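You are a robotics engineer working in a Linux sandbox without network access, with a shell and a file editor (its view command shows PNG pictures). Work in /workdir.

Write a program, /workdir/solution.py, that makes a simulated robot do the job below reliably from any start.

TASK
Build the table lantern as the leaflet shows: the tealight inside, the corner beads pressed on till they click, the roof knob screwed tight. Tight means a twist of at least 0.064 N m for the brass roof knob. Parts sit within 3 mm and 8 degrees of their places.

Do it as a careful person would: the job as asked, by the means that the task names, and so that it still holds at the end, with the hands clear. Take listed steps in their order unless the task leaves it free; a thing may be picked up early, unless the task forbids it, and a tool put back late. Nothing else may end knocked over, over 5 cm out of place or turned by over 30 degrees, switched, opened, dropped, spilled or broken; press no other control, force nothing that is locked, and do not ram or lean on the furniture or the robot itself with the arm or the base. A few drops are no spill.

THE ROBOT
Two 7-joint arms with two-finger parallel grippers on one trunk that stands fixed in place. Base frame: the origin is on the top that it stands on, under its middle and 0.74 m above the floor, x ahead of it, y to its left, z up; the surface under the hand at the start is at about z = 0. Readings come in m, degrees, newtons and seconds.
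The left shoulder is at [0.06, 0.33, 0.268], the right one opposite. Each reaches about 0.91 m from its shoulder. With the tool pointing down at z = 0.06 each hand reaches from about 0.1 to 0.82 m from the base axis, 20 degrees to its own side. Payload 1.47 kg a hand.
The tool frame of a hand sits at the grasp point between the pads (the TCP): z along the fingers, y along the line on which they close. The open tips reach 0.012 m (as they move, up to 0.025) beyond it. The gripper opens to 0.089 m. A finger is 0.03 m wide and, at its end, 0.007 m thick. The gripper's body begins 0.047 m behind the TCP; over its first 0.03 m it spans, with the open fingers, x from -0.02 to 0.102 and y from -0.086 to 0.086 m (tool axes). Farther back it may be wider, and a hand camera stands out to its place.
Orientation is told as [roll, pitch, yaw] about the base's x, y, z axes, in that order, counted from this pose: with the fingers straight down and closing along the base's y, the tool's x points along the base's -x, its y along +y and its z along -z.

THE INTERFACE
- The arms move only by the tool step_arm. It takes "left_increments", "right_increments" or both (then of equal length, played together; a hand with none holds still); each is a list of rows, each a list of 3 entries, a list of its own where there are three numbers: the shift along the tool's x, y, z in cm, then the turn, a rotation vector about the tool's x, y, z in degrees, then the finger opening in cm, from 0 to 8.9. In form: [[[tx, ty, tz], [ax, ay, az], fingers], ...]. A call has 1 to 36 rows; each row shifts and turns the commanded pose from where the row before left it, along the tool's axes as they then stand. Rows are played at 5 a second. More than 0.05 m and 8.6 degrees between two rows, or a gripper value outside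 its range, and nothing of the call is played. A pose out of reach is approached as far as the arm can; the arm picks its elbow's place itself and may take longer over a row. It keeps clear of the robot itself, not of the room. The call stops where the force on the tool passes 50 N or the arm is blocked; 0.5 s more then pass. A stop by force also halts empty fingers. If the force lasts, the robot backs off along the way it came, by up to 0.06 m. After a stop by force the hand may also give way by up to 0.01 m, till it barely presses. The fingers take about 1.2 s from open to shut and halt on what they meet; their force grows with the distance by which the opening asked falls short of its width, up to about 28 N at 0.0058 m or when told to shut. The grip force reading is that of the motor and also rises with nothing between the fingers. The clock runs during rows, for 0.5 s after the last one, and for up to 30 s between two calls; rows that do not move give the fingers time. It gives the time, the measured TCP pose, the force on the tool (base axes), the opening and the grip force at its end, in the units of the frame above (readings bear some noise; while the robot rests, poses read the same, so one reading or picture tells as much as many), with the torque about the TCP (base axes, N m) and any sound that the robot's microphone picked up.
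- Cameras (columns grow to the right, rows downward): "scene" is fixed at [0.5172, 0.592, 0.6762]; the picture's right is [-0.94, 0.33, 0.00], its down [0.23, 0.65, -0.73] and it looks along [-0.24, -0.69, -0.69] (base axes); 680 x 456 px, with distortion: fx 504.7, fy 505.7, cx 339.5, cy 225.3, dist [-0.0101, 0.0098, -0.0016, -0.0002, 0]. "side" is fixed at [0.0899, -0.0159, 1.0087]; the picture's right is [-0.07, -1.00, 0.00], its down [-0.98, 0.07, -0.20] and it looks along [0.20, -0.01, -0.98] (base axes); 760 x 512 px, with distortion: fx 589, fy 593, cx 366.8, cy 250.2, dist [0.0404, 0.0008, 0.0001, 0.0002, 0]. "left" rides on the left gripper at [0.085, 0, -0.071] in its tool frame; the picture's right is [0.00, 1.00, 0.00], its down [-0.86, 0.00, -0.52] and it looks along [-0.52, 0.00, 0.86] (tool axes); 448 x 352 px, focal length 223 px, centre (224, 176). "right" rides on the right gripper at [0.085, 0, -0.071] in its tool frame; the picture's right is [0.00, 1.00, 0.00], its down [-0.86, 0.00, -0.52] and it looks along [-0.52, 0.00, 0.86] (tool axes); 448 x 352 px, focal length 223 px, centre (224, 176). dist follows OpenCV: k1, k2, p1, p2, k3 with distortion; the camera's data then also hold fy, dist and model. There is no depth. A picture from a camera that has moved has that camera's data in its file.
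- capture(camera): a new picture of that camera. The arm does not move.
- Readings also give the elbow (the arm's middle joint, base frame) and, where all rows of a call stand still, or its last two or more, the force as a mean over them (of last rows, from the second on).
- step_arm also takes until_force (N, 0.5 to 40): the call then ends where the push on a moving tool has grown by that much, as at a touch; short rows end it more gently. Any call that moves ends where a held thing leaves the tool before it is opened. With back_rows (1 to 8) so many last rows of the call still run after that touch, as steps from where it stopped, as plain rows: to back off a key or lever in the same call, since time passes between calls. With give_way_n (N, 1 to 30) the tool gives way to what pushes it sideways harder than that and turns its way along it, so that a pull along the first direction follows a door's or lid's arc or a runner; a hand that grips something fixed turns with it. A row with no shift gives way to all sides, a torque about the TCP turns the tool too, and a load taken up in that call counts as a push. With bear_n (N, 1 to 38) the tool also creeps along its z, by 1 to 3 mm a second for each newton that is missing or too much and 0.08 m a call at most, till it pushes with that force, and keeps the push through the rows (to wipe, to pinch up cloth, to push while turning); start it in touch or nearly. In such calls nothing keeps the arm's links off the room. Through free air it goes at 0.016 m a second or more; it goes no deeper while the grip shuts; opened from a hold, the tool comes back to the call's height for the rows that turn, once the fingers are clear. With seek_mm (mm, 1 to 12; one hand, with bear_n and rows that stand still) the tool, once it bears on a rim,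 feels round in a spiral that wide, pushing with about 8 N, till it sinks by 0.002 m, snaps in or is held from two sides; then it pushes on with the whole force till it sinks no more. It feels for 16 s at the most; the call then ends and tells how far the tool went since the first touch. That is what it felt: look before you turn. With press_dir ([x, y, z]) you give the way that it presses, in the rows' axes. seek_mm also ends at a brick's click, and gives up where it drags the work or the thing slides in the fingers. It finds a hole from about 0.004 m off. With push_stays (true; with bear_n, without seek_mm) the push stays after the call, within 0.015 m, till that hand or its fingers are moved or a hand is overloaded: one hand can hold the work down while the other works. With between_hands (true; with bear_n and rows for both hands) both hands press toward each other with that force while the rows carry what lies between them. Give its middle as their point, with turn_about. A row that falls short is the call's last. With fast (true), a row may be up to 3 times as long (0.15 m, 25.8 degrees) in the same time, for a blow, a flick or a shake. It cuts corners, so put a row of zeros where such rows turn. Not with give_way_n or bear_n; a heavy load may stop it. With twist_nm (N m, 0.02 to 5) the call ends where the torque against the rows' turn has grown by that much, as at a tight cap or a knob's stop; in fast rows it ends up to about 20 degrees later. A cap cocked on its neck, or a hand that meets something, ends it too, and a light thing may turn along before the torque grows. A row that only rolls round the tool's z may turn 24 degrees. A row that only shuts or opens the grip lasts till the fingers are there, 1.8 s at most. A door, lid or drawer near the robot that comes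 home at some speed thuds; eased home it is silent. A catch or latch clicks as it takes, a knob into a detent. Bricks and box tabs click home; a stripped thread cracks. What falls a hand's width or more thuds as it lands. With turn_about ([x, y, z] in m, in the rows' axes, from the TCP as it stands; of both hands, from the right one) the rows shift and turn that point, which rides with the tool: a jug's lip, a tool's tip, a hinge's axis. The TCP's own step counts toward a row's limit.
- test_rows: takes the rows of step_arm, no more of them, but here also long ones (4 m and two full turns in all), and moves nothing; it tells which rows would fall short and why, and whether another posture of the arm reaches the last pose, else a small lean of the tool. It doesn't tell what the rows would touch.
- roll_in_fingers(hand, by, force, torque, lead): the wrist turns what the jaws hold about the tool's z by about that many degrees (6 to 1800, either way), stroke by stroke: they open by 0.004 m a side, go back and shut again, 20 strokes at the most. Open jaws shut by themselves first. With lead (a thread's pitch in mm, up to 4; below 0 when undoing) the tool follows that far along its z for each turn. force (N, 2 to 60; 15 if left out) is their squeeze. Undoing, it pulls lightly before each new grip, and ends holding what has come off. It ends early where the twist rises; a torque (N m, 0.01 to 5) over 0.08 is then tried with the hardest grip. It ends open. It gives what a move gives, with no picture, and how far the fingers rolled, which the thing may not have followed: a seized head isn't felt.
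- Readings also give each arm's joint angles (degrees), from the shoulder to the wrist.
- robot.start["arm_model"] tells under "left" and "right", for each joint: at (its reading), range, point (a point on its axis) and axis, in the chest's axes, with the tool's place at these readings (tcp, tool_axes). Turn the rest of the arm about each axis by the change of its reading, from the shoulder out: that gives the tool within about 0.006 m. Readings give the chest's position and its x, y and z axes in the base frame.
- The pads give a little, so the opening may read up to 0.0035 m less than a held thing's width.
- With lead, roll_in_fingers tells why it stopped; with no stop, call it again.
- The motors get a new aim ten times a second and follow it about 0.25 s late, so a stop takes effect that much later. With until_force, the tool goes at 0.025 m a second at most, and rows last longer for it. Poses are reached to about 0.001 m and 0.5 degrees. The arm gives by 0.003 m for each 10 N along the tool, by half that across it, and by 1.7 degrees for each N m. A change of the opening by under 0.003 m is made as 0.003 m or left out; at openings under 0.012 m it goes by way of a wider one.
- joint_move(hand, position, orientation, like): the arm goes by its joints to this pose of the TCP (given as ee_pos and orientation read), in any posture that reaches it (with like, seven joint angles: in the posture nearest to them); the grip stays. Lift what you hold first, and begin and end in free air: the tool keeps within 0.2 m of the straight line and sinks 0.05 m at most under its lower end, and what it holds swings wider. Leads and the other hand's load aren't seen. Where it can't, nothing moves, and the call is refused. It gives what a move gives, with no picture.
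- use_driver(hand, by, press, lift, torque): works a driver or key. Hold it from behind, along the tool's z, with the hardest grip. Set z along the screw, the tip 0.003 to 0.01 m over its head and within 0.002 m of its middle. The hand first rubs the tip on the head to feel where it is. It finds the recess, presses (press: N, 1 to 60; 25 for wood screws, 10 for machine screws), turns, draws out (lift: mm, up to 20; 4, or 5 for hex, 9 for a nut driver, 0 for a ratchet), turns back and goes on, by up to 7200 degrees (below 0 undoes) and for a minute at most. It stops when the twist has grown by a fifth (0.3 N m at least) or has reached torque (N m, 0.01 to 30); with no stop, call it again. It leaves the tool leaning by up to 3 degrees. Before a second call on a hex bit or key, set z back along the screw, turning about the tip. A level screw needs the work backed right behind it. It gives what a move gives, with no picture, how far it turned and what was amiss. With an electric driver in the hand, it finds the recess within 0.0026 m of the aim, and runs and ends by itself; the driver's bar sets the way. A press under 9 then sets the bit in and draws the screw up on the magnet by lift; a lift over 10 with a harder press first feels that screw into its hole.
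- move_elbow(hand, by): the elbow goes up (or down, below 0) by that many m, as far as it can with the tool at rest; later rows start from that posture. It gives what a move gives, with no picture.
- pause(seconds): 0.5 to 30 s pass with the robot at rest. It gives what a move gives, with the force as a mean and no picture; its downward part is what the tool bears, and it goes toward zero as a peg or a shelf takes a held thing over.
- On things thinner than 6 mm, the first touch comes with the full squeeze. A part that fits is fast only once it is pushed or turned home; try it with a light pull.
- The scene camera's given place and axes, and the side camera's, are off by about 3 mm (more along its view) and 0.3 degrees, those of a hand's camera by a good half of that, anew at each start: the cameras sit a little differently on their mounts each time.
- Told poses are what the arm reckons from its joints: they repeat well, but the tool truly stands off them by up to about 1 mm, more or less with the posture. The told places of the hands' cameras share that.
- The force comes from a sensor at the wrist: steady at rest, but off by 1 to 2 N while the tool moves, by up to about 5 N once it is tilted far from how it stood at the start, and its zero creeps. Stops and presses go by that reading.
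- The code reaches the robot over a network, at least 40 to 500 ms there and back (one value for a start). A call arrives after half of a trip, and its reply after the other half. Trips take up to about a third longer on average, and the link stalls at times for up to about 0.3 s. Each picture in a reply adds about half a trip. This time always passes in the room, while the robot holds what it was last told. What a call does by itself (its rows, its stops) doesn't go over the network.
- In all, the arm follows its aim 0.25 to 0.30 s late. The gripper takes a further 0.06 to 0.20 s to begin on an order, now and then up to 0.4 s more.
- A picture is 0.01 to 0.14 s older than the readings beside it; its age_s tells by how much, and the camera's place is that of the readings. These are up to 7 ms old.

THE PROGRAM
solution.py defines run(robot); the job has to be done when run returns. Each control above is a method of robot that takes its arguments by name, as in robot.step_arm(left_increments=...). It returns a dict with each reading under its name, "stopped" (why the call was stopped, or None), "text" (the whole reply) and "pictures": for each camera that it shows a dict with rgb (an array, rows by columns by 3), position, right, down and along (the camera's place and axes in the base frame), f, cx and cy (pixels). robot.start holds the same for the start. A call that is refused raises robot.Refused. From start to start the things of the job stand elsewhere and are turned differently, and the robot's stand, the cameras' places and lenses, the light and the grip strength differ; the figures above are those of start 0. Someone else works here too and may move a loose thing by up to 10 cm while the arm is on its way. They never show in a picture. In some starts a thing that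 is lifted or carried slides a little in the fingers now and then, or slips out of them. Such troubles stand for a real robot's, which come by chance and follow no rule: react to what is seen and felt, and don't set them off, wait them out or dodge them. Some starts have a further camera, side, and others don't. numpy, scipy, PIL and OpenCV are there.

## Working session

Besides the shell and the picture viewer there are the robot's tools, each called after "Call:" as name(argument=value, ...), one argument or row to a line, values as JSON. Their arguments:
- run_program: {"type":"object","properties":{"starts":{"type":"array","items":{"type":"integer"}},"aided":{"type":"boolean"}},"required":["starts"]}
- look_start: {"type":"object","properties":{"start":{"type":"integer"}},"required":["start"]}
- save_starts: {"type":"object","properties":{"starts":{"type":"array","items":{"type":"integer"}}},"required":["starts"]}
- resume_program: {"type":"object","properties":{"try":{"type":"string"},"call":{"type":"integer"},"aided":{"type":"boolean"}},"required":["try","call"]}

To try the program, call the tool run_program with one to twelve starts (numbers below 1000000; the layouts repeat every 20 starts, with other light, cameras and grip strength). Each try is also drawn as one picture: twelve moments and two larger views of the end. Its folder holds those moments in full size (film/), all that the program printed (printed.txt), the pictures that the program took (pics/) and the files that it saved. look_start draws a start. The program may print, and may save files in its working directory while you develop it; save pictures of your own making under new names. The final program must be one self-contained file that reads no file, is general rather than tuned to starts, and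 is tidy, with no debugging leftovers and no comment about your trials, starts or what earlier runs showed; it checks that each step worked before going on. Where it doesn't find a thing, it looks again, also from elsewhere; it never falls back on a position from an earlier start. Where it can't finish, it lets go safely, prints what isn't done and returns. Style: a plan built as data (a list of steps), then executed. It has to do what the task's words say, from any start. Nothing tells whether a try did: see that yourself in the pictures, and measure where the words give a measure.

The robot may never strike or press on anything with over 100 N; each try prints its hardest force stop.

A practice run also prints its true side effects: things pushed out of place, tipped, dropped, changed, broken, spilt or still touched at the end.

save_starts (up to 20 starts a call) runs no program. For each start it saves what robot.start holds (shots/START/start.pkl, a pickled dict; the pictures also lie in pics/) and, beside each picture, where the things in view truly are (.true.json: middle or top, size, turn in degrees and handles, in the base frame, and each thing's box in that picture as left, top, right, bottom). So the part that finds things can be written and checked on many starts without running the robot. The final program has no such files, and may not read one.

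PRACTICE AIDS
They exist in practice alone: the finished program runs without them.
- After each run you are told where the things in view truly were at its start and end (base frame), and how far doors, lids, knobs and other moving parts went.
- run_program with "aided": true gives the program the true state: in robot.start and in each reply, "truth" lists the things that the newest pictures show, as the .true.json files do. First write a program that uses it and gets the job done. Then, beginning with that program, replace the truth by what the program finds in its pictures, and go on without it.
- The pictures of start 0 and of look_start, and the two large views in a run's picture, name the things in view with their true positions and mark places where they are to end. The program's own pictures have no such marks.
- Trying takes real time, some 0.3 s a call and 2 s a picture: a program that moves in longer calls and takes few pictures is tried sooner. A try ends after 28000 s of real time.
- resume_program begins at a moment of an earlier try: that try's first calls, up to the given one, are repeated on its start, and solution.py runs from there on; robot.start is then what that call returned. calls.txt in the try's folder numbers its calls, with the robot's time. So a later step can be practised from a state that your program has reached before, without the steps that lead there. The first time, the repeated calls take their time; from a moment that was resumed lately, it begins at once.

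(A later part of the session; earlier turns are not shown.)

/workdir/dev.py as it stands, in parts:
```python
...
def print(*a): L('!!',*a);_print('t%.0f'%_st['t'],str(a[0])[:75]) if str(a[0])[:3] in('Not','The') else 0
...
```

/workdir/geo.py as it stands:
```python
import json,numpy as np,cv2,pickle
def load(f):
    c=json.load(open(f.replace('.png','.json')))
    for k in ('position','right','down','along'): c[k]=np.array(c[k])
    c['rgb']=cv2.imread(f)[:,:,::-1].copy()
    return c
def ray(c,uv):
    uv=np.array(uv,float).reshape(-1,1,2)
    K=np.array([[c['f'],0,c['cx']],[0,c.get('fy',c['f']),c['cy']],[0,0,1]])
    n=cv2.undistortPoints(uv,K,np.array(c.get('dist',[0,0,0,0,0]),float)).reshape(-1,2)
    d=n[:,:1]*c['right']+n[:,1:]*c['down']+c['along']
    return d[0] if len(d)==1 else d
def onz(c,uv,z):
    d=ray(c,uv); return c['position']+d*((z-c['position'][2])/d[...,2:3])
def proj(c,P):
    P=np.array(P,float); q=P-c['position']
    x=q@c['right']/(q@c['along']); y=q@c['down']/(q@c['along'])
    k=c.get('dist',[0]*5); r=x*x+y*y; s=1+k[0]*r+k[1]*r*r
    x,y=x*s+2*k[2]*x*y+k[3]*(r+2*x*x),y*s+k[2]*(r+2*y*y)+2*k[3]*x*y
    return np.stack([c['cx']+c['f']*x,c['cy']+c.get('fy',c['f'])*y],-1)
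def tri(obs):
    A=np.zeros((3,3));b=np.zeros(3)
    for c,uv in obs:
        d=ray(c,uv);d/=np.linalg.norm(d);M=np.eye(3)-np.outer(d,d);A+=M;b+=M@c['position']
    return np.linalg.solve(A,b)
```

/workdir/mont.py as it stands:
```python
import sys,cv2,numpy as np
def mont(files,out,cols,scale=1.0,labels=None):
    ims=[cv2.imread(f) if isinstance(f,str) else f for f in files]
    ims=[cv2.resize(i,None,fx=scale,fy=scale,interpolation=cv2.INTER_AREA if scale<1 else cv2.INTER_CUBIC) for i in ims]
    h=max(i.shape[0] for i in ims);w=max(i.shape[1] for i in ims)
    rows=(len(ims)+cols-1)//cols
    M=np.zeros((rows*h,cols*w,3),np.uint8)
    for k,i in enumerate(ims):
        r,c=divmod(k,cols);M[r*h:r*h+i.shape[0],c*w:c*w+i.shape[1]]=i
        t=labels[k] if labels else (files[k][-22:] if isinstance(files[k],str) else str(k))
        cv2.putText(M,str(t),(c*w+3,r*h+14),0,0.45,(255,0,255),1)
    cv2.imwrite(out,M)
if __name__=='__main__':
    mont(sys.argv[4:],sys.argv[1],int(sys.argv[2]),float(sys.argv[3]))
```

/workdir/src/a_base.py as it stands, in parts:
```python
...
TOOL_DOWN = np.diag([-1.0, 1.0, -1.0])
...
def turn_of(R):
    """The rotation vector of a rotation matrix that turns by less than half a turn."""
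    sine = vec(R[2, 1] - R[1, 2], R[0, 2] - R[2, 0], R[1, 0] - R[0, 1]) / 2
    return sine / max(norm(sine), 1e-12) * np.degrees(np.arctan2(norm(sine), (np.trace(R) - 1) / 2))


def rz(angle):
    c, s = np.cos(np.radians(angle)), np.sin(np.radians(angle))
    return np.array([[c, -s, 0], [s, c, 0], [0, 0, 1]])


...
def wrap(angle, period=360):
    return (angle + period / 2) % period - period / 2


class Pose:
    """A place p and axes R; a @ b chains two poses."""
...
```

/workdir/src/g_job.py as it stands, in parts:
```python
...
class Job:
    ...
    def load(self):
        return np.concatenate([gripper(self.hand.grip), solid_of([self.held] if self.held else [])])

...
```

Call:
run_program(
  starts=[0,1,2,3,4,5,6,7],
)

```text
start 0: the program ran to its end; ended at 123 s after 62 calls; force stops 0; side effects: lantern dish is still touched; picture: runs/025_start0/film.png
truly, at the start (base frame, m): lantern base middle [0.319, 0.032, 0.066], turned -86.0 degrees; brass tealight dish middle [0.204, -0.095, 0.007], turned -164.0 degrees; tealight middle [0.352, -0.096, 0.009], turned 9.0 degrees; grooved post middle [0.478, 0.272, 0.062], turned 95.0 degrees; grooved post middle [0.483, 0.219, 0.062], turned -175.0 degrees; grooved post middle [0.487, 0.165, 0.062], turned 95.0 degrees; grooved post middle [0.492, 0.111, 0.062], turned -175.0 degrees; red window panel middle [0.494, -0.157, 0.052], turned -90.0 degrees; yellow window panel middle [0.414, -0.273, 0.052], turned -90.0 degrees; green window panel middle [0.494, -0.273, 0.052], turned -90.0 degrees; blue window panel middle [0.414, -0.157, 0.052], turned -90.0 degrees; square frame middle [0.31, 0.222, 0.019], turned -84.0 degrees; copper roof middle [0.226, -0.233, 0.029],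 turned 30.0 degrees; white corner bead middle [0.499, 0.033, 0.008], turned 75.0 degrees; white corner bead middle [0.447, -0.049, 0.008], turned -39.0 degrees; white corner bead middle [0.189, 0.039, 0.008], turned 111.0 degrees
truly, at the end (base frame, m): lantern base middle [0.319, 0.032, 0.066], turned -86.0 degrees; brass tealight dish middle [0.319, 0.033, 0.238], turned 110.0 degrees; tealight middle [0.352, -0.096, 0.009], turned 9.0 degrees; grooved post middle [0.478, 0.272, 0.062], turned 95.0 degrees; grooved post middle [0.483, 0.219, 0.062], turned -175.0 degrees; grooved post middle [0.487, 0.165, 0.062], turned 95.0 degrees; grooved post middle [0.492, 0.111, 0.062], turned -175.0 degrees; red window panel middle [0.494, -0.157, 0.052], turned -90.0 degrees; yellow window panel middle [0.414, -0.273, 0.052], turned -90.0 degrees; green window panel middle [0.494, -0.273, 0.052], turned -90.0 degrees; blue window panel middle [0.414, -0.157, 0.052], turned -90.0 degrees; square frame middle [0.31, 0.222, 0.019], turned -84.0 degrees; copper roof middle [0.226, -0.233, 0.029], turned 30.0 degrees; white corner bead middle [0.499, 0.033, 0.008], turned 75.0 degrees; white corner bead middle [0.447, -0.049, 0.008], turned -39.0 degrees; white corner bead middle [0.189, 0.039, 0.008], turned 111.0 degrees
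t123 Not done: dish into the base; tealight into the dish; post 1 onto its rod;

start 1: the program ran to its end; ended at 892 s after 407 calls; force stops 0; side effects: none; picture: runs/025_start1/film.png
truly, at the start (base frame, m): lantern base middle [0.331, 0.036, 0.066], turned -100.0 degrees; brass tealight dish middle [0.316, -0.155, 0.007], turned 72.0 degrees; tealight middle [0.089, -0.012, 0.009], turned 70.0 degrees; grooved post middle [0.475, 0.262, 0.062], turned 89.0 degrees; grooved post middle [0.474, 0.208, 0.062], turned 179.0 degrees; grooved post middle [0.473, 0.154, 0.062], turned 89.0 degrees; grooved post middle [0.473, 0.1, 0.062], turned 179.0 degrees; red window panel middle [0.494, -0.157, 0.052], turned -90.0 degrees; yellow window panel middle [0.414, -0.273, 0.052], turned -90.0 degrees; green window panel middle [0.494, -0.273, 0.052], turned -90.0 degrees; blue window panel middle [0.414, -0.157, 0.052], turned -90.0 degrees; square frame middle [0.296, 0.237, 0.019], turned -83.0 degrees; copper roof middle [0.255, -0.255, 0.029], turned 9.0 degrees; white corner bead middle [0.403, 0.203, 0.008], turned 38.0 degrees; white corner bead middle [0.272, -0.074, 0.008], turned -171.0 degrees; white corner bead middle [0.346, -0.097, 0.008], turned 172.0 degrees
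truly, at the end (base frame, m): lantern base middle [0.323, 0.017, 0.066], turned -94.0 degrees; brass tealight dish middle [0.323, 0.017, 0.021], turned 71.0 degrees; tealight middle [0.324, 0.016, 0.026], turned 65.0 degrees; grooved post middle [0.377, 0.063, 0.064], turned 176.0 degrees; grooved post middle [0.277, 0.07, 0.064], turned -95.0 degrees; grooved post middle [0.269, -0.029, 0.064], turned -4.0 degrees; grooved post middle [0.368, -0.037, 0.064], turned 86.0 degrees; red window panel middle [0.273, 0.02, 0.066], turned -95.0 degrees; yellow window panel middle [0.319, -0.033, 0.066], turned -4.0 degrees; green window panel middle [0.373, 0.013, 0.066], turned -95.0 degrees; blue window panel middle [0.327, 0.067, 0.066], turned -4.0 degrees; square frame middle [0.323, 0.017, 0.119], turned -94.0 degrees; copper roof middle [0.255, -0.255, 0.029], turned 9.0 degrees; white corner bead middle [0.376, 0.063, 0.131], turned 96.0 degrees; white corner bead middle [0.272, -0.074, 0.008], turned -171.0 degrees; white corner bead middle [0.311, 0.071, 0.131], turned -77.0 degrees
t892 Not done: bead 2 pressed till it clicks; bead 3 onto its rod; bead 3 presse

start 2: the program ran to its end; ended at 129 s after 69 calls; force stops 0; side effects: none; picture: runs/025_start2/film.png
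truly, at the start (base frame, m): lantern base middle [0.344, -0.007, 0.066], turned -6.0 degrees; brass tealight dish middle [0.105, -0.195, 0.007], turned 109.0 degrees; tealight middle [0.337, -0.367, 0.009], turned -35.0 degrees; grooved post middle [0.479, 0.246, 0.062], turned 86.0 degrees; grooved post middle [0.475, 0.192, 0.062], turned 176.0 degrees; grooved post middle [0.472, 0.138, 0.062], turned 86.0 degrees; grooved post middle [0.468, 0.084, 0.062], turned 176.0 degrees; red window panel middle [0.494, -0.157, 0.052], turned -90.0 degrees; yellow window panel middle [0.414, -0.273, 0.052], turned -90.0 degrees; green window panel middle [0.494, -0.273, 0.052], turned -90.0 degrees; blue window panel middle [0.414, -0.157, 0.052], turned -90.0 degrees; square frame middle [0.207, 0.2, 0.019], turned -67.0 degrees; copper roof middle [0.629, -0.289, 0.029], turned -92.0 degrees; white corner bead middle [0.569, 0.34, 0.008], turned -61.0 degrees; white corner bead middle [0.481, -0.056, 0.008], turned -101.0 degrees; white corner bead middle [0.242, -0.131, 0.008], turned -113.0 degrees
truly, at the end (base frame, m): lantern base middle [0.344, -0.007, 0.066], turned -6.0 degrees; brass tealight dish middle [0.105, -0.195, 0.007], turned 109.0 degrees; tealight middle [0.337, -0.367, 0.009], turned -35.0 degrees; grooved post middle [0.479, 0.246, 0.062], turned 86.0 degrees; grooved post middle [0.475, 0.192, 0.062], turned 176.0 degrees; grooved post middle [0.472, 0.138, 0.062], turned 86.0 degrees; grooved post middle [0.468, 0.084, 0.062], turned 176.0 degrees; red window panel middle [0.494, -0.157, 0.052], turned -90.0 degrees; yellow window panel middle [0.414, -0.273, 0.052], turned -90.0 degrees; green window panel middle [0.494, -0.273, 0.052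], turned -90.0 degrees; blue window panel middle [0.414, -0.157, 0.052], turned -90.0 degrees; square frame middle [0.207, 0.2, 0.019], turned -67.0 degrees; copper roof middle [0.629, -0.289, 0.029], turned -92.0 degrees; white corner bead middle [0.569, 0.34, 0.008], turned -61.0 degrees; white corner bead middle [0.481, -0.056, 0.008], turned -101.0 degrees; white corner bead middle [0.242, -0.131, 0.008], turned -113.0 degrees
t128 Not done: dish into the base; tealight into the dish; post 1 onto its rod;

start 3: the program ran to its end; ended at 126 s after 65 calls; force stops 0; side effects: none; picture: runs/025_start3/film.png
truly, at the start (base frame, m): lantern base middle [0.347, -0.103, 0.066], turned -91.0 degrees; brass tealight dish middle [0.21, -0.205, 0.007], turned -144.0 degrees; tealight middle [0.312, -0.246, 0.009], turned 57.0 degrees; grooved post middle [0.481, 0.18, 0.062], turned 84.0 degrees; grooved post middle [0.475, 0.126, 0.062], turned 174.0 degrees; grooved post middle [0.47, 0.072, 0.062], turned 84.0 degrees; grooved post middle [0.464, 0.019, 0.062], turned 174.0 degrees; red window panel middle [0.477, -0.3, 0.052], turned -90.0 degrees; yellow window panel middle [0.396, -0.415, 0.052], turned -90.0 degrees; green window panel middle [0.476, -0.416, 0.052], turned -90.0 degrees; blue window panel middle [0.397, -0.299, 0.052], turned -90.0 degrees; square frame middle [0.237, 0.081, 0.019], turned -63.0 degrees; copper roof middle [0.177, -0.458, 0.029], turned 5.0 degrees; white corner bead middle [0.502, -0.035, 0.008], turned 78.0 degrees; white corner bead middle [0.23, -0.063, 0.008], turned -104.0 degrees; white corner bead middle [0.594, -0.388, 0.008], turned -37.0 degrees
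truly, at the end (base frame, m): lantern base middle [0.347, -0.103, 0.066], turned -91.0 degrees; brass tealight dish middle [0.21, -0.205, 0.007], turned -144.0 degrees; tealight middle [0.312, -0.246, 0.009], turned 57.0 degrees; grooved post middle [0.481, 0.18, 0.062], turned 84.0 degrees; grooved post middle [0.475, 0.126, 0.062], turned 174.0 degrees; grooved post middle [0.47, 0.072, 0.062], turned 84.0 degrees; grooved post middle [0.464, 0.019, 0.062], turned 174.0 degrees; red window panel middle [0.477, -0.3, 0.052], turned -90.0 degrees; yellow window panel middle [0.396, -0.415, 0.052], turned -90.0 degrees; green window panel middle [0.476, -0.416, 0.052], turned -90.0 degrees; blue window panel middle [0.397, -0.299, 0.052], turned -90.0 degrees; square frame middle [0.237, 0.081, 0.019], turned -63.0 degrees; copper roof middle [0.177, -0.458, 0.029], turned 5.0 degrees; white corner bead middle [0.502, -0.035, 0.008], turned 78.0 degrees; white corner bead middle [0.23, -0.063, 0.008], turned -104.0 degrees; white corner bead middle [0.594, -0.388, 0.008], turned -37.0 degrees
t126 Not done: dish into the base; tealight into the dish; post 1 onto its rod;

start 4: the program ran to its end; ended at 958 s after 500 calls; force stops 0; side effects: lantern bead0 is still touched; picture: runs/025_start4/film.png
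truly, at the start (base frame, m): lantern base middle [0.253, -0.306, 0.066], turned 95.0 degrees; brass tealight dish middle [0.446, -0.616, 0.007], turned -101.0 degrees; tealight middle [0.251, -0.502, 0.009], turned -35.0 degrees; grooved post middle [0.469, -0.004, 0.062], turned 92.0 degrees; grooved post middle [0.471, -0.057, 0.062], turned -178.0 degrees; grooved post middle [0.473, -0.111, 0.062], turned 92.0 degrees; grooved post middle [0.475, -0.165, 0.062], turned -178.0 degrees; red window panel middle [0.494, -0.397, 0.052], turned -88.0 degrees; yellow window panel middle [0.419, -0.516, 0.052], turned -88.0 degrees; green window panel middle [0.498, -0.513, 0.052], turned -88.0 degrees; blue window panel middle [0.414, -0.4, 0.052], turned -88.0 degrees; square frame middle [0.294, -0.053, 0.019], turned -103.0 degrees; copper roof middle [0.138, -0.507, 0.029], turned 83.0 degrees; white corner bead middle [0.431, -0.242, 0.008], turned -151.0 degrees; white corner bead middle [0.36, -0.469, 0.008], turned 142.0 degrees; white corner bead middle [0.387, -0.269, 0.008], turned -5.0 degrees
truly, at the end (base frame, m): lantern base middle [0.262, -0.302, 0.066], turned 96.0 degrees; brass tealight dish middle [0.263, -0.302, 0.021], turned -69.0 degrees; tealight middle [0.263, -0.302, 0.026], turned 120.0 degrees; grooved post middle [0.307, -0.247, 0.064], turned -174.0 degrees; grooved post middle [0.207, -0.257, 0.064], turned -84.0 degrees; grooved post middle [0.217, -0.357, 0.064], turned 5.0 degrees; grooved post middle [0.317, -0.347, 0.064], turned 95.0 degrees; red window panel middle [0.212, -0.307, 0.066], turned 96.0 degrees; yellow window panel middle [0.267, -0.352, 0.066], turned 5.0 degrees; green window panel middle [0.312, -0.298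, 0.066], turned -85.0 degrees; blue window panel middle [0.257, -0.253, 0.066], turned 6.0 degrees; square frame middle [0.263, -0.302, 0.119], turned -84.0 degrees; copper roof middle [0.138, -0.507, 0.029], turned 83.0 degrees; white corner bead middle [0.317, -0.348, 0.242], turned -167.0 degrees; white corner bead middle [0.307, -0.247, 0.131], turned 162.0 degrees; white corner bead middle [0.208, -0.257, 0.131], turned -4.0 degrees
t958 Not done: bead 4 onto its rod; bead 4 pressed till it clicks; roof onto the

start 5: the program ran to its end; ended at 598 s after 286 calls; force stops 0; side effects: none; picture: runs/025_start5/film.png
truly, at the start (base frame, m): lantern base middle [0.359, 0.003, 0.066], turned -77.0 degrees; brass tealight dish middle [0.184, -0.058, 0.007], turned 141.0 degrees; tealight middle [0.481, 0.035, 0.009], turned -103.0 degrees; grooved post middle [0.463, 0.299, 0.062], turned 94.0 degrees; grooved post middle [0.467, 0.245, 0.062], turned -176.0 degrees; grooved post middle [0.471, 0.191, 0.062], turned 94.0 degrees; grooved post middle [0.474, 0.137, 0.062], turned -176.0 degrees; red window panel middle [0.474, -0.182, 0.052], turned -86.0 degrees; yellow window panel middle [0.403, -0.303, 0.052], turned -86.0 degrees; green window panel middle [0.483, -0.297, 0.052], turned -86.0 degrees; blue window panel middle [0.394, -0.188, 0.052], turned -86.0 degrees; square frame middle [0.33, 0.223, 0.019], turned -77.0 degrees; copper roof middle [0.221, -0.333, 0.029], turned -120.0 degrees; white corner bead middle [0.308, 0.34, 0.008], turned 159.0 degrees; white corner bead middle [0.496, -0.032, 0.008], turned -86.0 degrees; white corner bead middle [0.173, 0.186, 0.008], turned -51.0 degrees
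truly, at the end (base frame, m): lantern base middle [0.362, 0.008, 0.066], turned -75.0 degrees; brass tealight dish middle [0.363, 0.008, 0.021], turned 94.0 degrees; tealight middle [0.363, 0.008, 0.026], turned -63.0 degrees; grooved post middle [0.424, -0.028, 0.064], turned 105.0 degrees; grooved post middle [0.327, -0.054, 0.064], turned 15.0 degrees; grooved post middle [0.301, 0.043, 0.064], turned -77.0 degrees; grooved post middle [0.397, 0.069, 0.064], turned -165.0 degrees; red window panel middle [0.314, -0.006, 0.066], turned -75.0 degrees; yellow window panel middle [0.375, -0.041, 0.066], turned -165.0 degrees; green window panel middle [0.41, 0.021, 0.066], turned -75.0 degrees; blue window panel middle [0.349, 0.056, 0.066], turned 15.0 degrees; square frame middle [0.362, 0.008, 0.119], turned -75.0 degrees; copper roof middle [0.221, -0.333, 0.029], turned -120.0 degrees; white corner bead middle [0.308, 0.34, 0.008], turned 159.0 degrees; white corner bead middle [0.496, -0.032, 0.008], turned -86.0 degrees; white corner bead middle [0.173, 0.186, 0.008], turned -51.0 degrees
t598 Not done: bead 1 onto its rod; bead 1 pressed till it clicks; bead 2 onto i

start 6: the program ran to its end; ended at 563 s after 278 calls; force stops 0; side effects: none; picture: runs/025_start6/film.png
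truly, at the start (base frame, m): lantern base middle [0.347, 0.01, 0.066], turned -90.0 degrees; brass tealight dish middle [0.289, -0.122, 0.007], turned 71.0 degrees; tealight middle [0.499, 0.001, 0.009], turned -69.0 degrees; grooved post middle [0.476, 0.275, 0.062], turned 89.0 degrees; grooved post middle [0.475, 0.221, 0.062], turned 179.0 degrees; grooved post middle [0.475, 0.167, 0.062], turned 89.0 degrees; grooved post middle [0.474, 0.113, 0.062], turned 179.0 degrees; red window panel middle [0.494, -0.157, 0.052], turned -90.0 degrees; yellow window panel middle [0.414, -0.273, 0.052], turned -90.0 degrees; green window panel middle [0.494, -0.273, 0.052], turned -90.0 degrees; blue window panel middle [0.414, -0.157, 0.052], turned -90.0 degrees; square frame middle [0.194, 0.196, 0.019], turned -123.0 degrees; copper roof middle [0.222, -0.327, 0.029], turned -44.0 degrees; white corner bead middle [0.367, -0.119, 0.008], turned 101.0 degrees; white corner bead middle [0.447, -0.061, 0.008], turned 6.0 degrees; white corner bead middle [0.147, -0.053, 0.008], turned -157.0 degrees
truly, at the end (base frame, m): lantern base middle [0.353, 0.012, 0.066], turned -91.0 degrees; brass tealight dish middle [0.352, 0.012, 0.021], turned 43.0 degrees; tealight middle [0.352, 0.012, 0.026], turned -130.0 degrees; grooved post middle [0.403, 0.061, 0.064], turned 179.0 degrees; grooved post middle [0.304, 0.063, 0.064], turned -91.0 degrees; grooved post middle [0.301, -0.037, 0.064], turned -3.0 degrees; grooved post middle [0.401, -0.039, 0.064], turned 88.0 degrees; red window panel middle [0.303, 0.013, 0.066], turned 89.0 degrees; yellow window panel middle [0.351, -0.038, 0.066], turned -1.0 degrees; green window panel middle [0.402, 0.011, 0.066],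 turned -91.0 degrees; blue window panel middle [0.354, 0.062, 0.066], turned -1.0 degrees; square frame middle [0.194, 0.196, 0.019], turned -123.0 degrees; copper roof middle [0.222, -0.327, 0.029], turned -44.0 degrees; white corner bead middle [0.367, -0.119, 0.008], turned 101.0 degrees; white corner bead middle [0.447, -0.061, 0.008], turned 6.0 degrees; white corner bead middle [0.147, -0.053, 0.008], turned -157.0 degrees
t563 Not done: frame onto the rods; bead 1 onto its rod; bead 1 pressed till it

start 7: the program ran to its end; ended at 1214 s after 726 calls; force stops 0; side effects: lantern roof is still touched; lantern knob is still touched; picture: runs/025_start7/film.png
truly, at the start (base frame, m): lantern base middle [0.35, 0.041, 0.066], turned -92.0 degrees; brass tealight dish middle [0.322, -0.075, 0.007], turned 163.0 degrees; tealight middle [0.221, -0.043, 0.009], turned -161.0 degrees; grooved post middle [0.445, 0.323, 0.062], turned 95.0 degrees; grooved post middle [0.451, 0.27, 0.062], turned -175.0 degrees; grooved post middle [0.456, 0.216, 0.062], turned 95.0 degrees; grooved post middle [0.461, 0.162, 0.062], turned -175.0 degrees; red window panel middle [0.494, -0.157, 0.052], turned -90.0 degrees; yellow window panel middle [0.414, -0.273, 0.052], turned -90.0 degrees; green window panel middle [0.494, -0.273, 0.052], turned -90.0 degrees; blue window panel middle [0.414, -0.157, 0.052], turned -90.0 degrees; square frame middle [0.319, 0.216, 0.019], turned -86.0 degrees; copper roof middle [0.292, -0.311, 0.029], turned -114.0 degrees; white corner bead middle [0.173, 0.143, 0.008], turned -147.0 degrees; white corner bead middle [0.502, 0.025, 0.008], turned 17.0 degrees; white corner bead middle [0.459, -0.017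, 0.008], turned -37.0 degrees
truly, at the end (base frame, m): lantern base middle [0.348, 0.04, 0.066], turned -93.0 degrees; brass tealight dish middle [0.348, 0.04, 0.021], turned -169.0 degrees; tealight middle [0.348, 0.041, 0.026], turned -164.0 degrees; grooved post middle [0.395, -0.013, 0.064], turned 86.0 degrees; grooved post middle [0.301, 0.093, 0.064], turned -93.0 degrees; grooved post middle [0.296, -0.007, 0.064], turned -3.0 degrees; grooved post middle [0.401, 0.087, 0.064], turned 177.0 degrees; red window panel middle [0.299, 0.043, 0.066], turned 87.0 degrees; yellow window panel middle [0.346, -0.01, 0.066], turned 177.0 degrees; green window panel middle [0.398, 0.037, 0.066], turned -93.0 degrees; blue window panel middle [0.351, 0.09, 0.066], turned -3.0 degrees; square frame middle [0.348, 0.039, 0.119], turned -93.0 degrees; copper roof middle [0.338, 0.031, 0.17], turned -101.0 degrees; white corner bead middle [0.401, 0.087, 0.131], turned -162.0 degrees; white corner bead middle [0.301, 0.092, 0.131], turned 28.0 degrees; white corner bead middle [0.395, -0.013, 0.131], turned 30.0 degrees
t1214 Not done: knob screwed tight; hands clear
```

```bash
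cd /workdir && cat > tl.sh <<'E'
#!/bin/bash
# tl.sh RUN [context] [max]: troubles of a run with context
for d in runs/$1*; do echo "### $d $(tail -1 $d/log.txt)"; grep -B${2:-0} -m${3:-8} '!!' $d/log.txt | grep -v '^--' | sed 's/the force on the tool changed.*/TOUCH/; s/  */ /g' | cut -c1-${4:-150}; done
E
chmod +x tl.sh; ./tl.sh 025 0 9
```

```text
### runs/025_start0   123 real 135 s
 111 !! dish into the base: the dish can't be brought to its place as it is held
 120 !! dish into the base: the dish can't be brought to its place as it is held
 120 !! dish into the base: the dish can't be brought to its place as it is held
 121 !! dish into the base: the dish can't be brought to its place as it is held
 122 !! dish into the base: the dish can't be brought to its place as it is held
 123 !! dish into the base: the dish can't be brought to its place as it is held
 123 !! Not done: dish into the base; tealight into the dish; post 1 onto its rod; post 2 onto its rod; post 3 onto its rod; post 4 onto its rod; blue
### runs/025_start1   892 real 1409 s
 767 !! bead 2 pressed till it clicks: the bead did not click
 792 !! bead 2 pressed till it clicks: the bead did not click
 817 !! bead 2 pressed till it clicks: the bead did not click
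 842 !! bead 2 pressed till it clicks: the bead did not click
 867 !! bead 2 pressed till it clicks: the bead did not click
 892 !! bead 2 pressed till it clicks: the bead did not click
 892 !! Not done: bead 2 pressed till it clicks; bead 3 onto its rod; bead 3 pressed till it clicks; bead 4 onto its rod; bead 4 pressed till it click
### runs/025_start2   128 real 117 s
 100 !! dish into the base: the arm fell short
 106 !! dish into the base: the arm fell short
 113 !! dish into the base: the arm fell short
 118 !! dish into the base: the arm fell short
 123 !! dish into the base: the arm fell short
 128 !! dish into the base: the arm fell short
 128 !! Not done: dish into the base; tealight into the dish; post 1 onto its rod; post 2 onto its rod; post 3 onto its rod; post 4 onto its rod; blue
### runs/025_start3   126 real 119 s
 95 !! dish into the base: the arm fell short
 101 !! dish into the base: the arm fell short
 108 !! dish into the base: the arm fell short
 114 !! dish into the base: the arm fell short
 120 !! dish into the base: the arm fell short
 126 !! dish into the base: the arm fell short
 126 !! Not done: dish into the base; tealight into the dish; post 1 onto its rod; post 2 onto its rod; post 3 onto its rod; post 4 onto its rod; blue
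### runs/025_start4   958 real 1240 s
 343 !! post 3 onto its rod: stopped in row 3 (right hand): the held thing left the tool; the commanded pose is now the measured one
 746 !! bead 1 onto its rod: the bead can't be brought to its place as it is held
 892 !! bead 4 onto its rod: the bead is not where it was
 951 !! bead 4 onto its rod: the bead can't be brought to its place as it is held
 956 !! bead 4 onto its rod: the bead can't be brought to its place as it is held
 956 !! bead 4 onto its rod: the bead can't be brought to its place as it is held
 957 !! bead 4 onto its rod: the bead can't be brought to its place as it is held
 958 !! bead 4 onto its rod: the bead can't be brought to its place as it is held
 958 !! Not done: bead 4 onto its rod; bead 4 pressed till it clicks; roof onto the frame; knob screwed tight; hands clear
### runs/025_start5   598 real 667 s
 571 !! bead 1 onto its rod: the arm fell short
 577 !! bead 1 onto its rod: the arm fell short
 582 !! bead 1 onto its rod: the arm fell short
 587 !! bead 1 onto its rod: the arm fell short
 593 !! bead 1 onto its rod: the arm fell short
 598 !! bead 1 onto its rod: the arm fell short
 598 !! Not done: bead 1 onto its rod; bead 1 pressed till it clicks; bead 2 onto its rod; bead 2 pressed till it clicks; bead 3 onto its rod; bead 3 
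### runs/025_start6   563 real 636 s
 532 !! frame onto the rods: the arm fell short
 538 !! frame onto the rods: the arm fell short
 544 !! frame onto the rods: the arm fell short
 551 !! frame onto the rods: the arm fell short
 557 !! frame onto the rods: the arm fell short
 563 !! frame onto the rods: the arm fell short
 563 !! Not done: frame onto the rods; bead 1 onto its rod; bead 1 pressed till it clicks; bead 2 onto its rod; bead 2 pressed till it clicks; bead 3 
### runs/025_start7  1214 real 1958 s
 616 !! bead 2 onto its rod: the bead is not where it was
 825 !! bead 4 pressed till it clicks: the bead did not click
 919 !! knob screwed tight: the arm fell short
 984 !! knob screwed tight: the knob does not go in
 1037 !! knob screwed tight: the knob does not go in
 1093 !! knob screwed tight: the knob does not go in
 1160 !! knob screwed tight: the knob does not go in
 1214 !! knob screwed tight: the knob does not go in
 1214 !! Not done: knob screwed tight; hands clear
```

```bash
cd /workdir && cat > lg.sh <<'E'
#!/bin/bash
# lg.sh RUN START t0 t1
awk -v a=$3 -v b=$4 '$1>=a && $1<=b' runs/$1_start$2/log.txt | sed 's/the force on the tool changed.*/TOUCH/; s/  */ /g; s/(first [0-9.]*)//' | cut -c1-${5:-170}
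E
chmod +x lg.sh; ./lg.sh 025 0 88 111; echo; ./lg.sh 025 2 85 106 330; echo;  ./lg.sh 025 3 80 101 330; echo; ./lg.sh 025 5 560 577 330; echo; ./lg.sh 025 6 520 538 330
```

```text
 89 look 9 r [203. -97. 129.] yaw 0 tilt 0 q7 -82/-121 elb 454 w 61.9
 89 part dish [0.93 1.53 0. ] share 0.75  
 94 look 10 r [204. -95. 29.] yaw -0 tilt 0 q7 -76/-121 elb 493 w 61.9
 94 part dish [ 0.54 -0. 0. ] share 0.95  
 111 look 11 r [319. 32. 69.] yaw -86 tilt 0 q7 -58/-40 elb 536 w 43.7
 111 held [-1.23 -0.25 3.51 0.04 4.27 0. ] share 0.92  
 111 lantern [319.31 31.99 -0.29 -0.01 -0.06 4.2 ] share 0.96  
 111 !! dish into the base: the dish can't be brought to its place as it is held

 89 look 8 l [344. -7. 177.] yaw -95 tilt 0 q7 134/135 elb 563 w 88.8
 89 lantern [344.46 -7.37 -0.18 -0.04 0.15 -5.96] share 0.93  [ 1.75 0.85 -1.47 0.14 -0.15 -0.14] 
 100 !! dish into the base: the arm fell short
 103 == dish into the base
 106 !! dish into the base: the arm fell short

 85 look 8 l [ 349. -101. 177.] yaw -101 tilt 0 q7 134/135 elb 544 w 88.8
 85 lantern [ 347.42 -103.47 -0.04 -0.04 -0.09 -1.15] share 0.93  [-0.55 4.25 1.67 0.01 -0.05 -0.04] 
 95 !! dish into the base: the arm fell short
 99 == dish into the base
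 101 !! dish into the base: the arm fell short

 560 lower -0.3 off [-0.01 0.8 ] F [-0.2, 0.4, -0.3] () stop
 564 == bead 1 onto its rod
 571 !! bead 1 onto its rod: the arm fell short
 574 == bead 1 onto its rod
 577 !! bead 1 onto its rod: the arm fell short

 521 lower 1.0 off [0.38 0.72] F [-0.2, -1.0, 0.2] () stop
 525 == frame onto the rods
 532 !! frame onto the rods: the arm fell short
 535 == frame onto the rods
 538 !! frame onto the rods: the arm fell short
```

```bash
cd /workdir && cat >> dbg.py <<'E'
def moves(run):
    out=[]
    with open(glob.glob(f'/workdir/runs/{run}*/moves.pkl')[0],'rb') as f:
        while True:
            try: out.append(pickle.load(f))
            except EOFError: return out
def tsix(p): return np.r_[p.p,turn_of(rz(-p.yaw)@p.R@TOOL_DOWN)[:2],wrap(p.yaw)]
def showmoves(run,t0,t1):
    for m in moves(run):
        if t0<=m['t']<=t1: print('%.0f'%m['t'],m['side'][0],'goal',tsix(Pose(*m['goal'])).round(1) if m['goal'] else None,'got',tsix(Pose(*m['pose'])).round(1),m['k'],(m['stopped'] or '')[:30],'F',m['F'],'w %.1f'%m['w'],'q',np.round(m['q']).astype(int),m['elb'].round())
E
cat > t.py <<'E'
from dbg import *
showmoves('025_start2',85,106);print();showmoves('025_start3',80,101);print();showmoves('025_start5',560,577);print();showmoves('025_start6',520,538)
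E
python t.py | sed 's/  */ /g'
```

```text
85 l goal [343.7 -6.9 260. 0. 0. -94.9] got [343.6 -6.8 259.9 -0.2 -0.2 -95. ] {'grip': 88.9} F [-0.1, -0.2, 0.2] w 88.8 q [ 29 -7 20 119 3 68 133] [ 62. 308. 565.]
89 l goal [343.7 -6.9 177. 0. 0. -94.9] got [343.7 -7. 177.2 -0.1 -0.1 -95.1] {'grip': 88.9, 'until_force': 6.0} F [-0.1, -0.1, 0.1] w 88.8 q [ 29 -2 21 128 1 54 134] [ 84. 295. 563.]
92 l goal [343.7 -7. 260. -0. -0. -94.9] got [343.4 -6.5 259.2 -0.1 -0.1 -95.2] {} F [0.0, -0.2, -0.3] w 88.8 q [ 34 -7 15 119 2 68 133] [ 65. 310. 565.]
100 l goal [ 105.4 -191.4 260. 0. 0. 30. ] got [ 148.2 -163.9 259.9 0. 0. 34.9] {'grip': 62} F [-0.3, -0.1, 0.0] w 62.1 q [ 74 5 7 106 -1 69 -65] [ 76. 254. 555.]
102 l goal None got [ 147.1 -163.6 259.8 0. 0. 34.9] {'grip': 76.1} F [-0.2, -0.3, -0.2] w 76.0 q [ 74 5 7 106 -1 69 -65] [ 76. 254. 555.]
103 l goal [ 148.1 -163.8 260. 0. 0. 34.9] got [ 147.3 -163.6 259.7 0. 0. 34.9] {'until_force': 25} F [-0.2, -0.2, -0.1] w 76.0 q [ 74 5 7 106 -1 69 -65] [ 76. 254. 555.]
104 l goal [ 147.9 -163.7 260. 0. 0. 34.9] got [ 147.3 -163.6 259.7 0. 0. 34.9] {} F [-0.1, -0.2, -0.1] w 76.0 q [ 74 5 7 106 -1 69 -65] [ 76. 254. 555.]
106 l goal [ 105.4 -191.4 260. 0. 0. 30. ] got [ 147.3 -163.9 259.8 0. 0. 34.9] {'grip': 62} F [-0.1, -0.2, -0.1] w 62.1 q [ 74 5 7 106 -1 69 -65] [ 76. 254. 555.]

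81 l goal [ 348.7 -100.8 260. 0. 0. -101.2] got [ 347.9 -101.1 259.5 0. 0. -101.3] {'grip': 88.9} F [0.0, 0.3, 0.0] w 88.8 q [ 53 8 3 102 0 70 135] [114. 253. 550.]
85 l goal [ 348.7 -100.8 177. 0. 0. -101.2] got [ 348.8 -100.7 176.6 -0.1 0.1 -101.2] {'grip': 88.9, 'until_force': 6.0} F [0.0, 0.3, 0.1] w 88.8 q [ 58 12 -2 111 1 57 134] [121. 235. 544.]
87 l goal [ 348.7 -100.8 260. -0. 0. -101.2] got [ 348.9 -100.2 259.7 0. 0. -101.2] {} F [0.1, 0.2, -0.7] w 88.8 q [ 58 8 -2 102 0 70 135] [111. 251. 551.]
93 l goal [ 210.7 -204.7 260. 0. 0. 30. ] got [ 211.3 -204.7 260.4 0. 0. 30.1] {'grip': 62} F [0.3, 0.1, 0.3] w 62.0 q [ 54 17 24 92 -7 73 -71] [120. 211. 534.]
95 l goal [ 210.7 -204.7 128.8 0. 0. 30. ] got [ 211. -204.7 220.1 0. 0. 30.2] {'grip': 62, 'until_force': 6.0} F [0.1, 0.3, -0.1] w 62.0 q [ 54 18 24 97 -8 67 -70] [124. 207. 532.]
96 l goal None got [ 211. -204.7 220. 0. 0. 30.2] {'grip': 76.0} F [-0.2, 0.2, -0.3] w 76.0 q [ 54 18 24 97 -8 67 -70] [124. 207. 532.]
99 l goal [ 211. -204.7 260. 0. 0. 30.2] got [ 210.9 -204.8 260.9 0. 0. 30.2] {'until_force': 25} F [0.2, 0.3, -0.2] w 76.0 q [ 54 17 24 92 -7 73 -71] [121. 212. 534.]

560 r goal [312.4 -6.3 136.9 -0. -0.1 -75.1] got [312.4 -5.5 140.6 0.2 -0.2 -75.1] {'until_force': 4.0, 'shift': 4.5} stopped in row 6 (right hand): F [-0.2, 0.4, -0.3] w 24.0 q [ 65 -4 -13 137 -2 47 -52] [ 83. -308. 564.]
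562 r goal None got [312.7 -6.6 140.7 0.2 -0.1 -75.1] {'grip': 44} F [0.1, 0.5, -0.3] w 44.0 q [ 65 -4 -13 137 -2 47 -52] [ 83. -309. 564.]
564 r goal [312.4 -6. 185.5 -0. -0.1 -75.1] got [312.1 -6.3 186.1 0.2 -0.1 -75.1] {'until_force': 6.0} F [0.1, 0.7, -0.1] w 44.0 q [ 65 -9 -12 133 -2 55 -51] [ 73. -329. 565.]
566 r goal [312.3 -6.1 260. 0. -0.1 -75.1] got [312.1 -5.7 260.7 0.1 -0.1 -75. ] {} F [-0.3, 1.1, 0.1] w 44.0 q [ 64 -13 -11 125 -3 68 -51] [ 63. -347. 565.]
569 r goal [174.6 184.6 260. 0. 0. -60. ] got [175.4 183.6 259.8 0. 0.1 -60. ] {'grip': 32} F [-0.3, 0.4, 0.2] w 32.0 q [ 74 10 3 100 0 70 -42] [ 85. -232. 548.]
571 r goal [174.6 184.6 126.5 0. 0. -60. ] got [174.5 184.2 234.8 0. 0.1 -60. ] {'grip': 32, 'until_force': 6.0} F [-0.1, 0.7, 0.2] w 32.0 q [ 74 11 4 103 -1 66 -42] [ 86. -228. 546.]
573 r goal None got [174.5 184.2 234.8 0. 0.1 -60. ] {'grip': 46.0} F [0.0, 0.6, 0.3] w 46.0 q [ 74 11 4 103 -1 66 -42] [ 86. -228. 546.]
574 r goal [174.5 184.2 260. 0. 0.1 -60. ] got [174.4 184.2 260. 0. 0.1 -60. ] {'until_force': 25} F [0.0, 0.3, -0.3] w 46.0 q [ 74 10 4 100 -1 70 -42] [ 85. -231. 548.]
577 r goal [174.6 184.6 126.5 0. 0. -60. ] got [174.6 184.8 236.4 0. 0.1 -60. ] {'grip': 32, 'until_force': 6.0} F [0.1, 0.7, 0.1] w 32.0 q [ 74 11 4 102 -1 67 -42] [ 86. -228. 546.]

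521 r goal [302. 14.7 111.5 0.1 0.1 -91.2] got [302.4 15.4 116.5 0.1 0.3 -90.9] {'until_force': 4.0, 'shift': 4.5} stopped in row 24 (right hand) F [-0.2, -1.0, 0.2] w 2.8 q [116 1 -61 137 1 43 -35] [ 88. -284. 561.]
523 r goal None got [302.4 15.4 116.4 0.1 0.2 -90.9] {'grip': 30} F [-0.2, -0.9, -0.6] w 30.1 q [116 1 -61 137 1 43 -35] [ 88. -283. 561.]
525 r goal [302.1 14.9 161.6 0.1 0.2 -91.2] got [301.9 15.4 161.9 0.2 0.3 -90.9] {'until_force': 6.0} F [-0.5, -0.5, -0.8] w 30.1 q [114 -8 -58 133 -9 51 -27] [ 107. -326. 562.]
527 r goal [302.1 15. 260. 0.1 0.2 -91.1] got [302.3 14.8 259.6 0.2 0.3 -91. ] {} F [-0.4, -0.6, -0.4] w 30.1 q [113 -18 -52 123 -15 69 -22] [ 121. -370. 557.]
529 r goal [223.6 239.8 260. 0. 0. -32.6] got [224.4 239.6 259.7 -0.2 0.1 -32.3] {'grip': 44} F [0.0, -0.9, -0.6] w 44.0 q [106 30 -44 80 21 79 -86] [ 46. -148. 503.]
532 r goal [223.6 239.8 140.4 0. 0. -32.6] got [223.1 240.3 218.4 -0.3 0. -32.4] {'grip': 44, 'until_force': 6.0} F [-0.2, -0.5, -0.4] w 44.0 q [107 32 -45 85 23 73 -87] [ 40. -143. 498.]
533 r goal None got [223.2 240.3 218.4 -0.2 -0. -32.4] {'grip': 58.0} F [-0.3, -0.4, -0.6] w 58.0 q [107 32 -45 85 23 73 -87] [ 40. -143. 498.]
535 r goal [223.1 240.3 260. -0.3 0. -32.4] got [223.4 239.6 260.8 -0.2 0.1 -32.4] {'until_force': 25} F [-0.3, -0.2, -0.7] w 58.0 q [106 30 -44 80 21 79 -86] [ 46. -148. 503.]
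538 r goal [223.6 239.8 140.4 0. 0. -32.6] got [224.1 239.6 219.1 -0.2 -0. -32.4] {'grip': 44, 'until_force': 6.0} F [-0.2, -0.3, -0.6] w 44.0 q [108 31 -45 85 23 73 -87] [ 40. -143. 499.]
```

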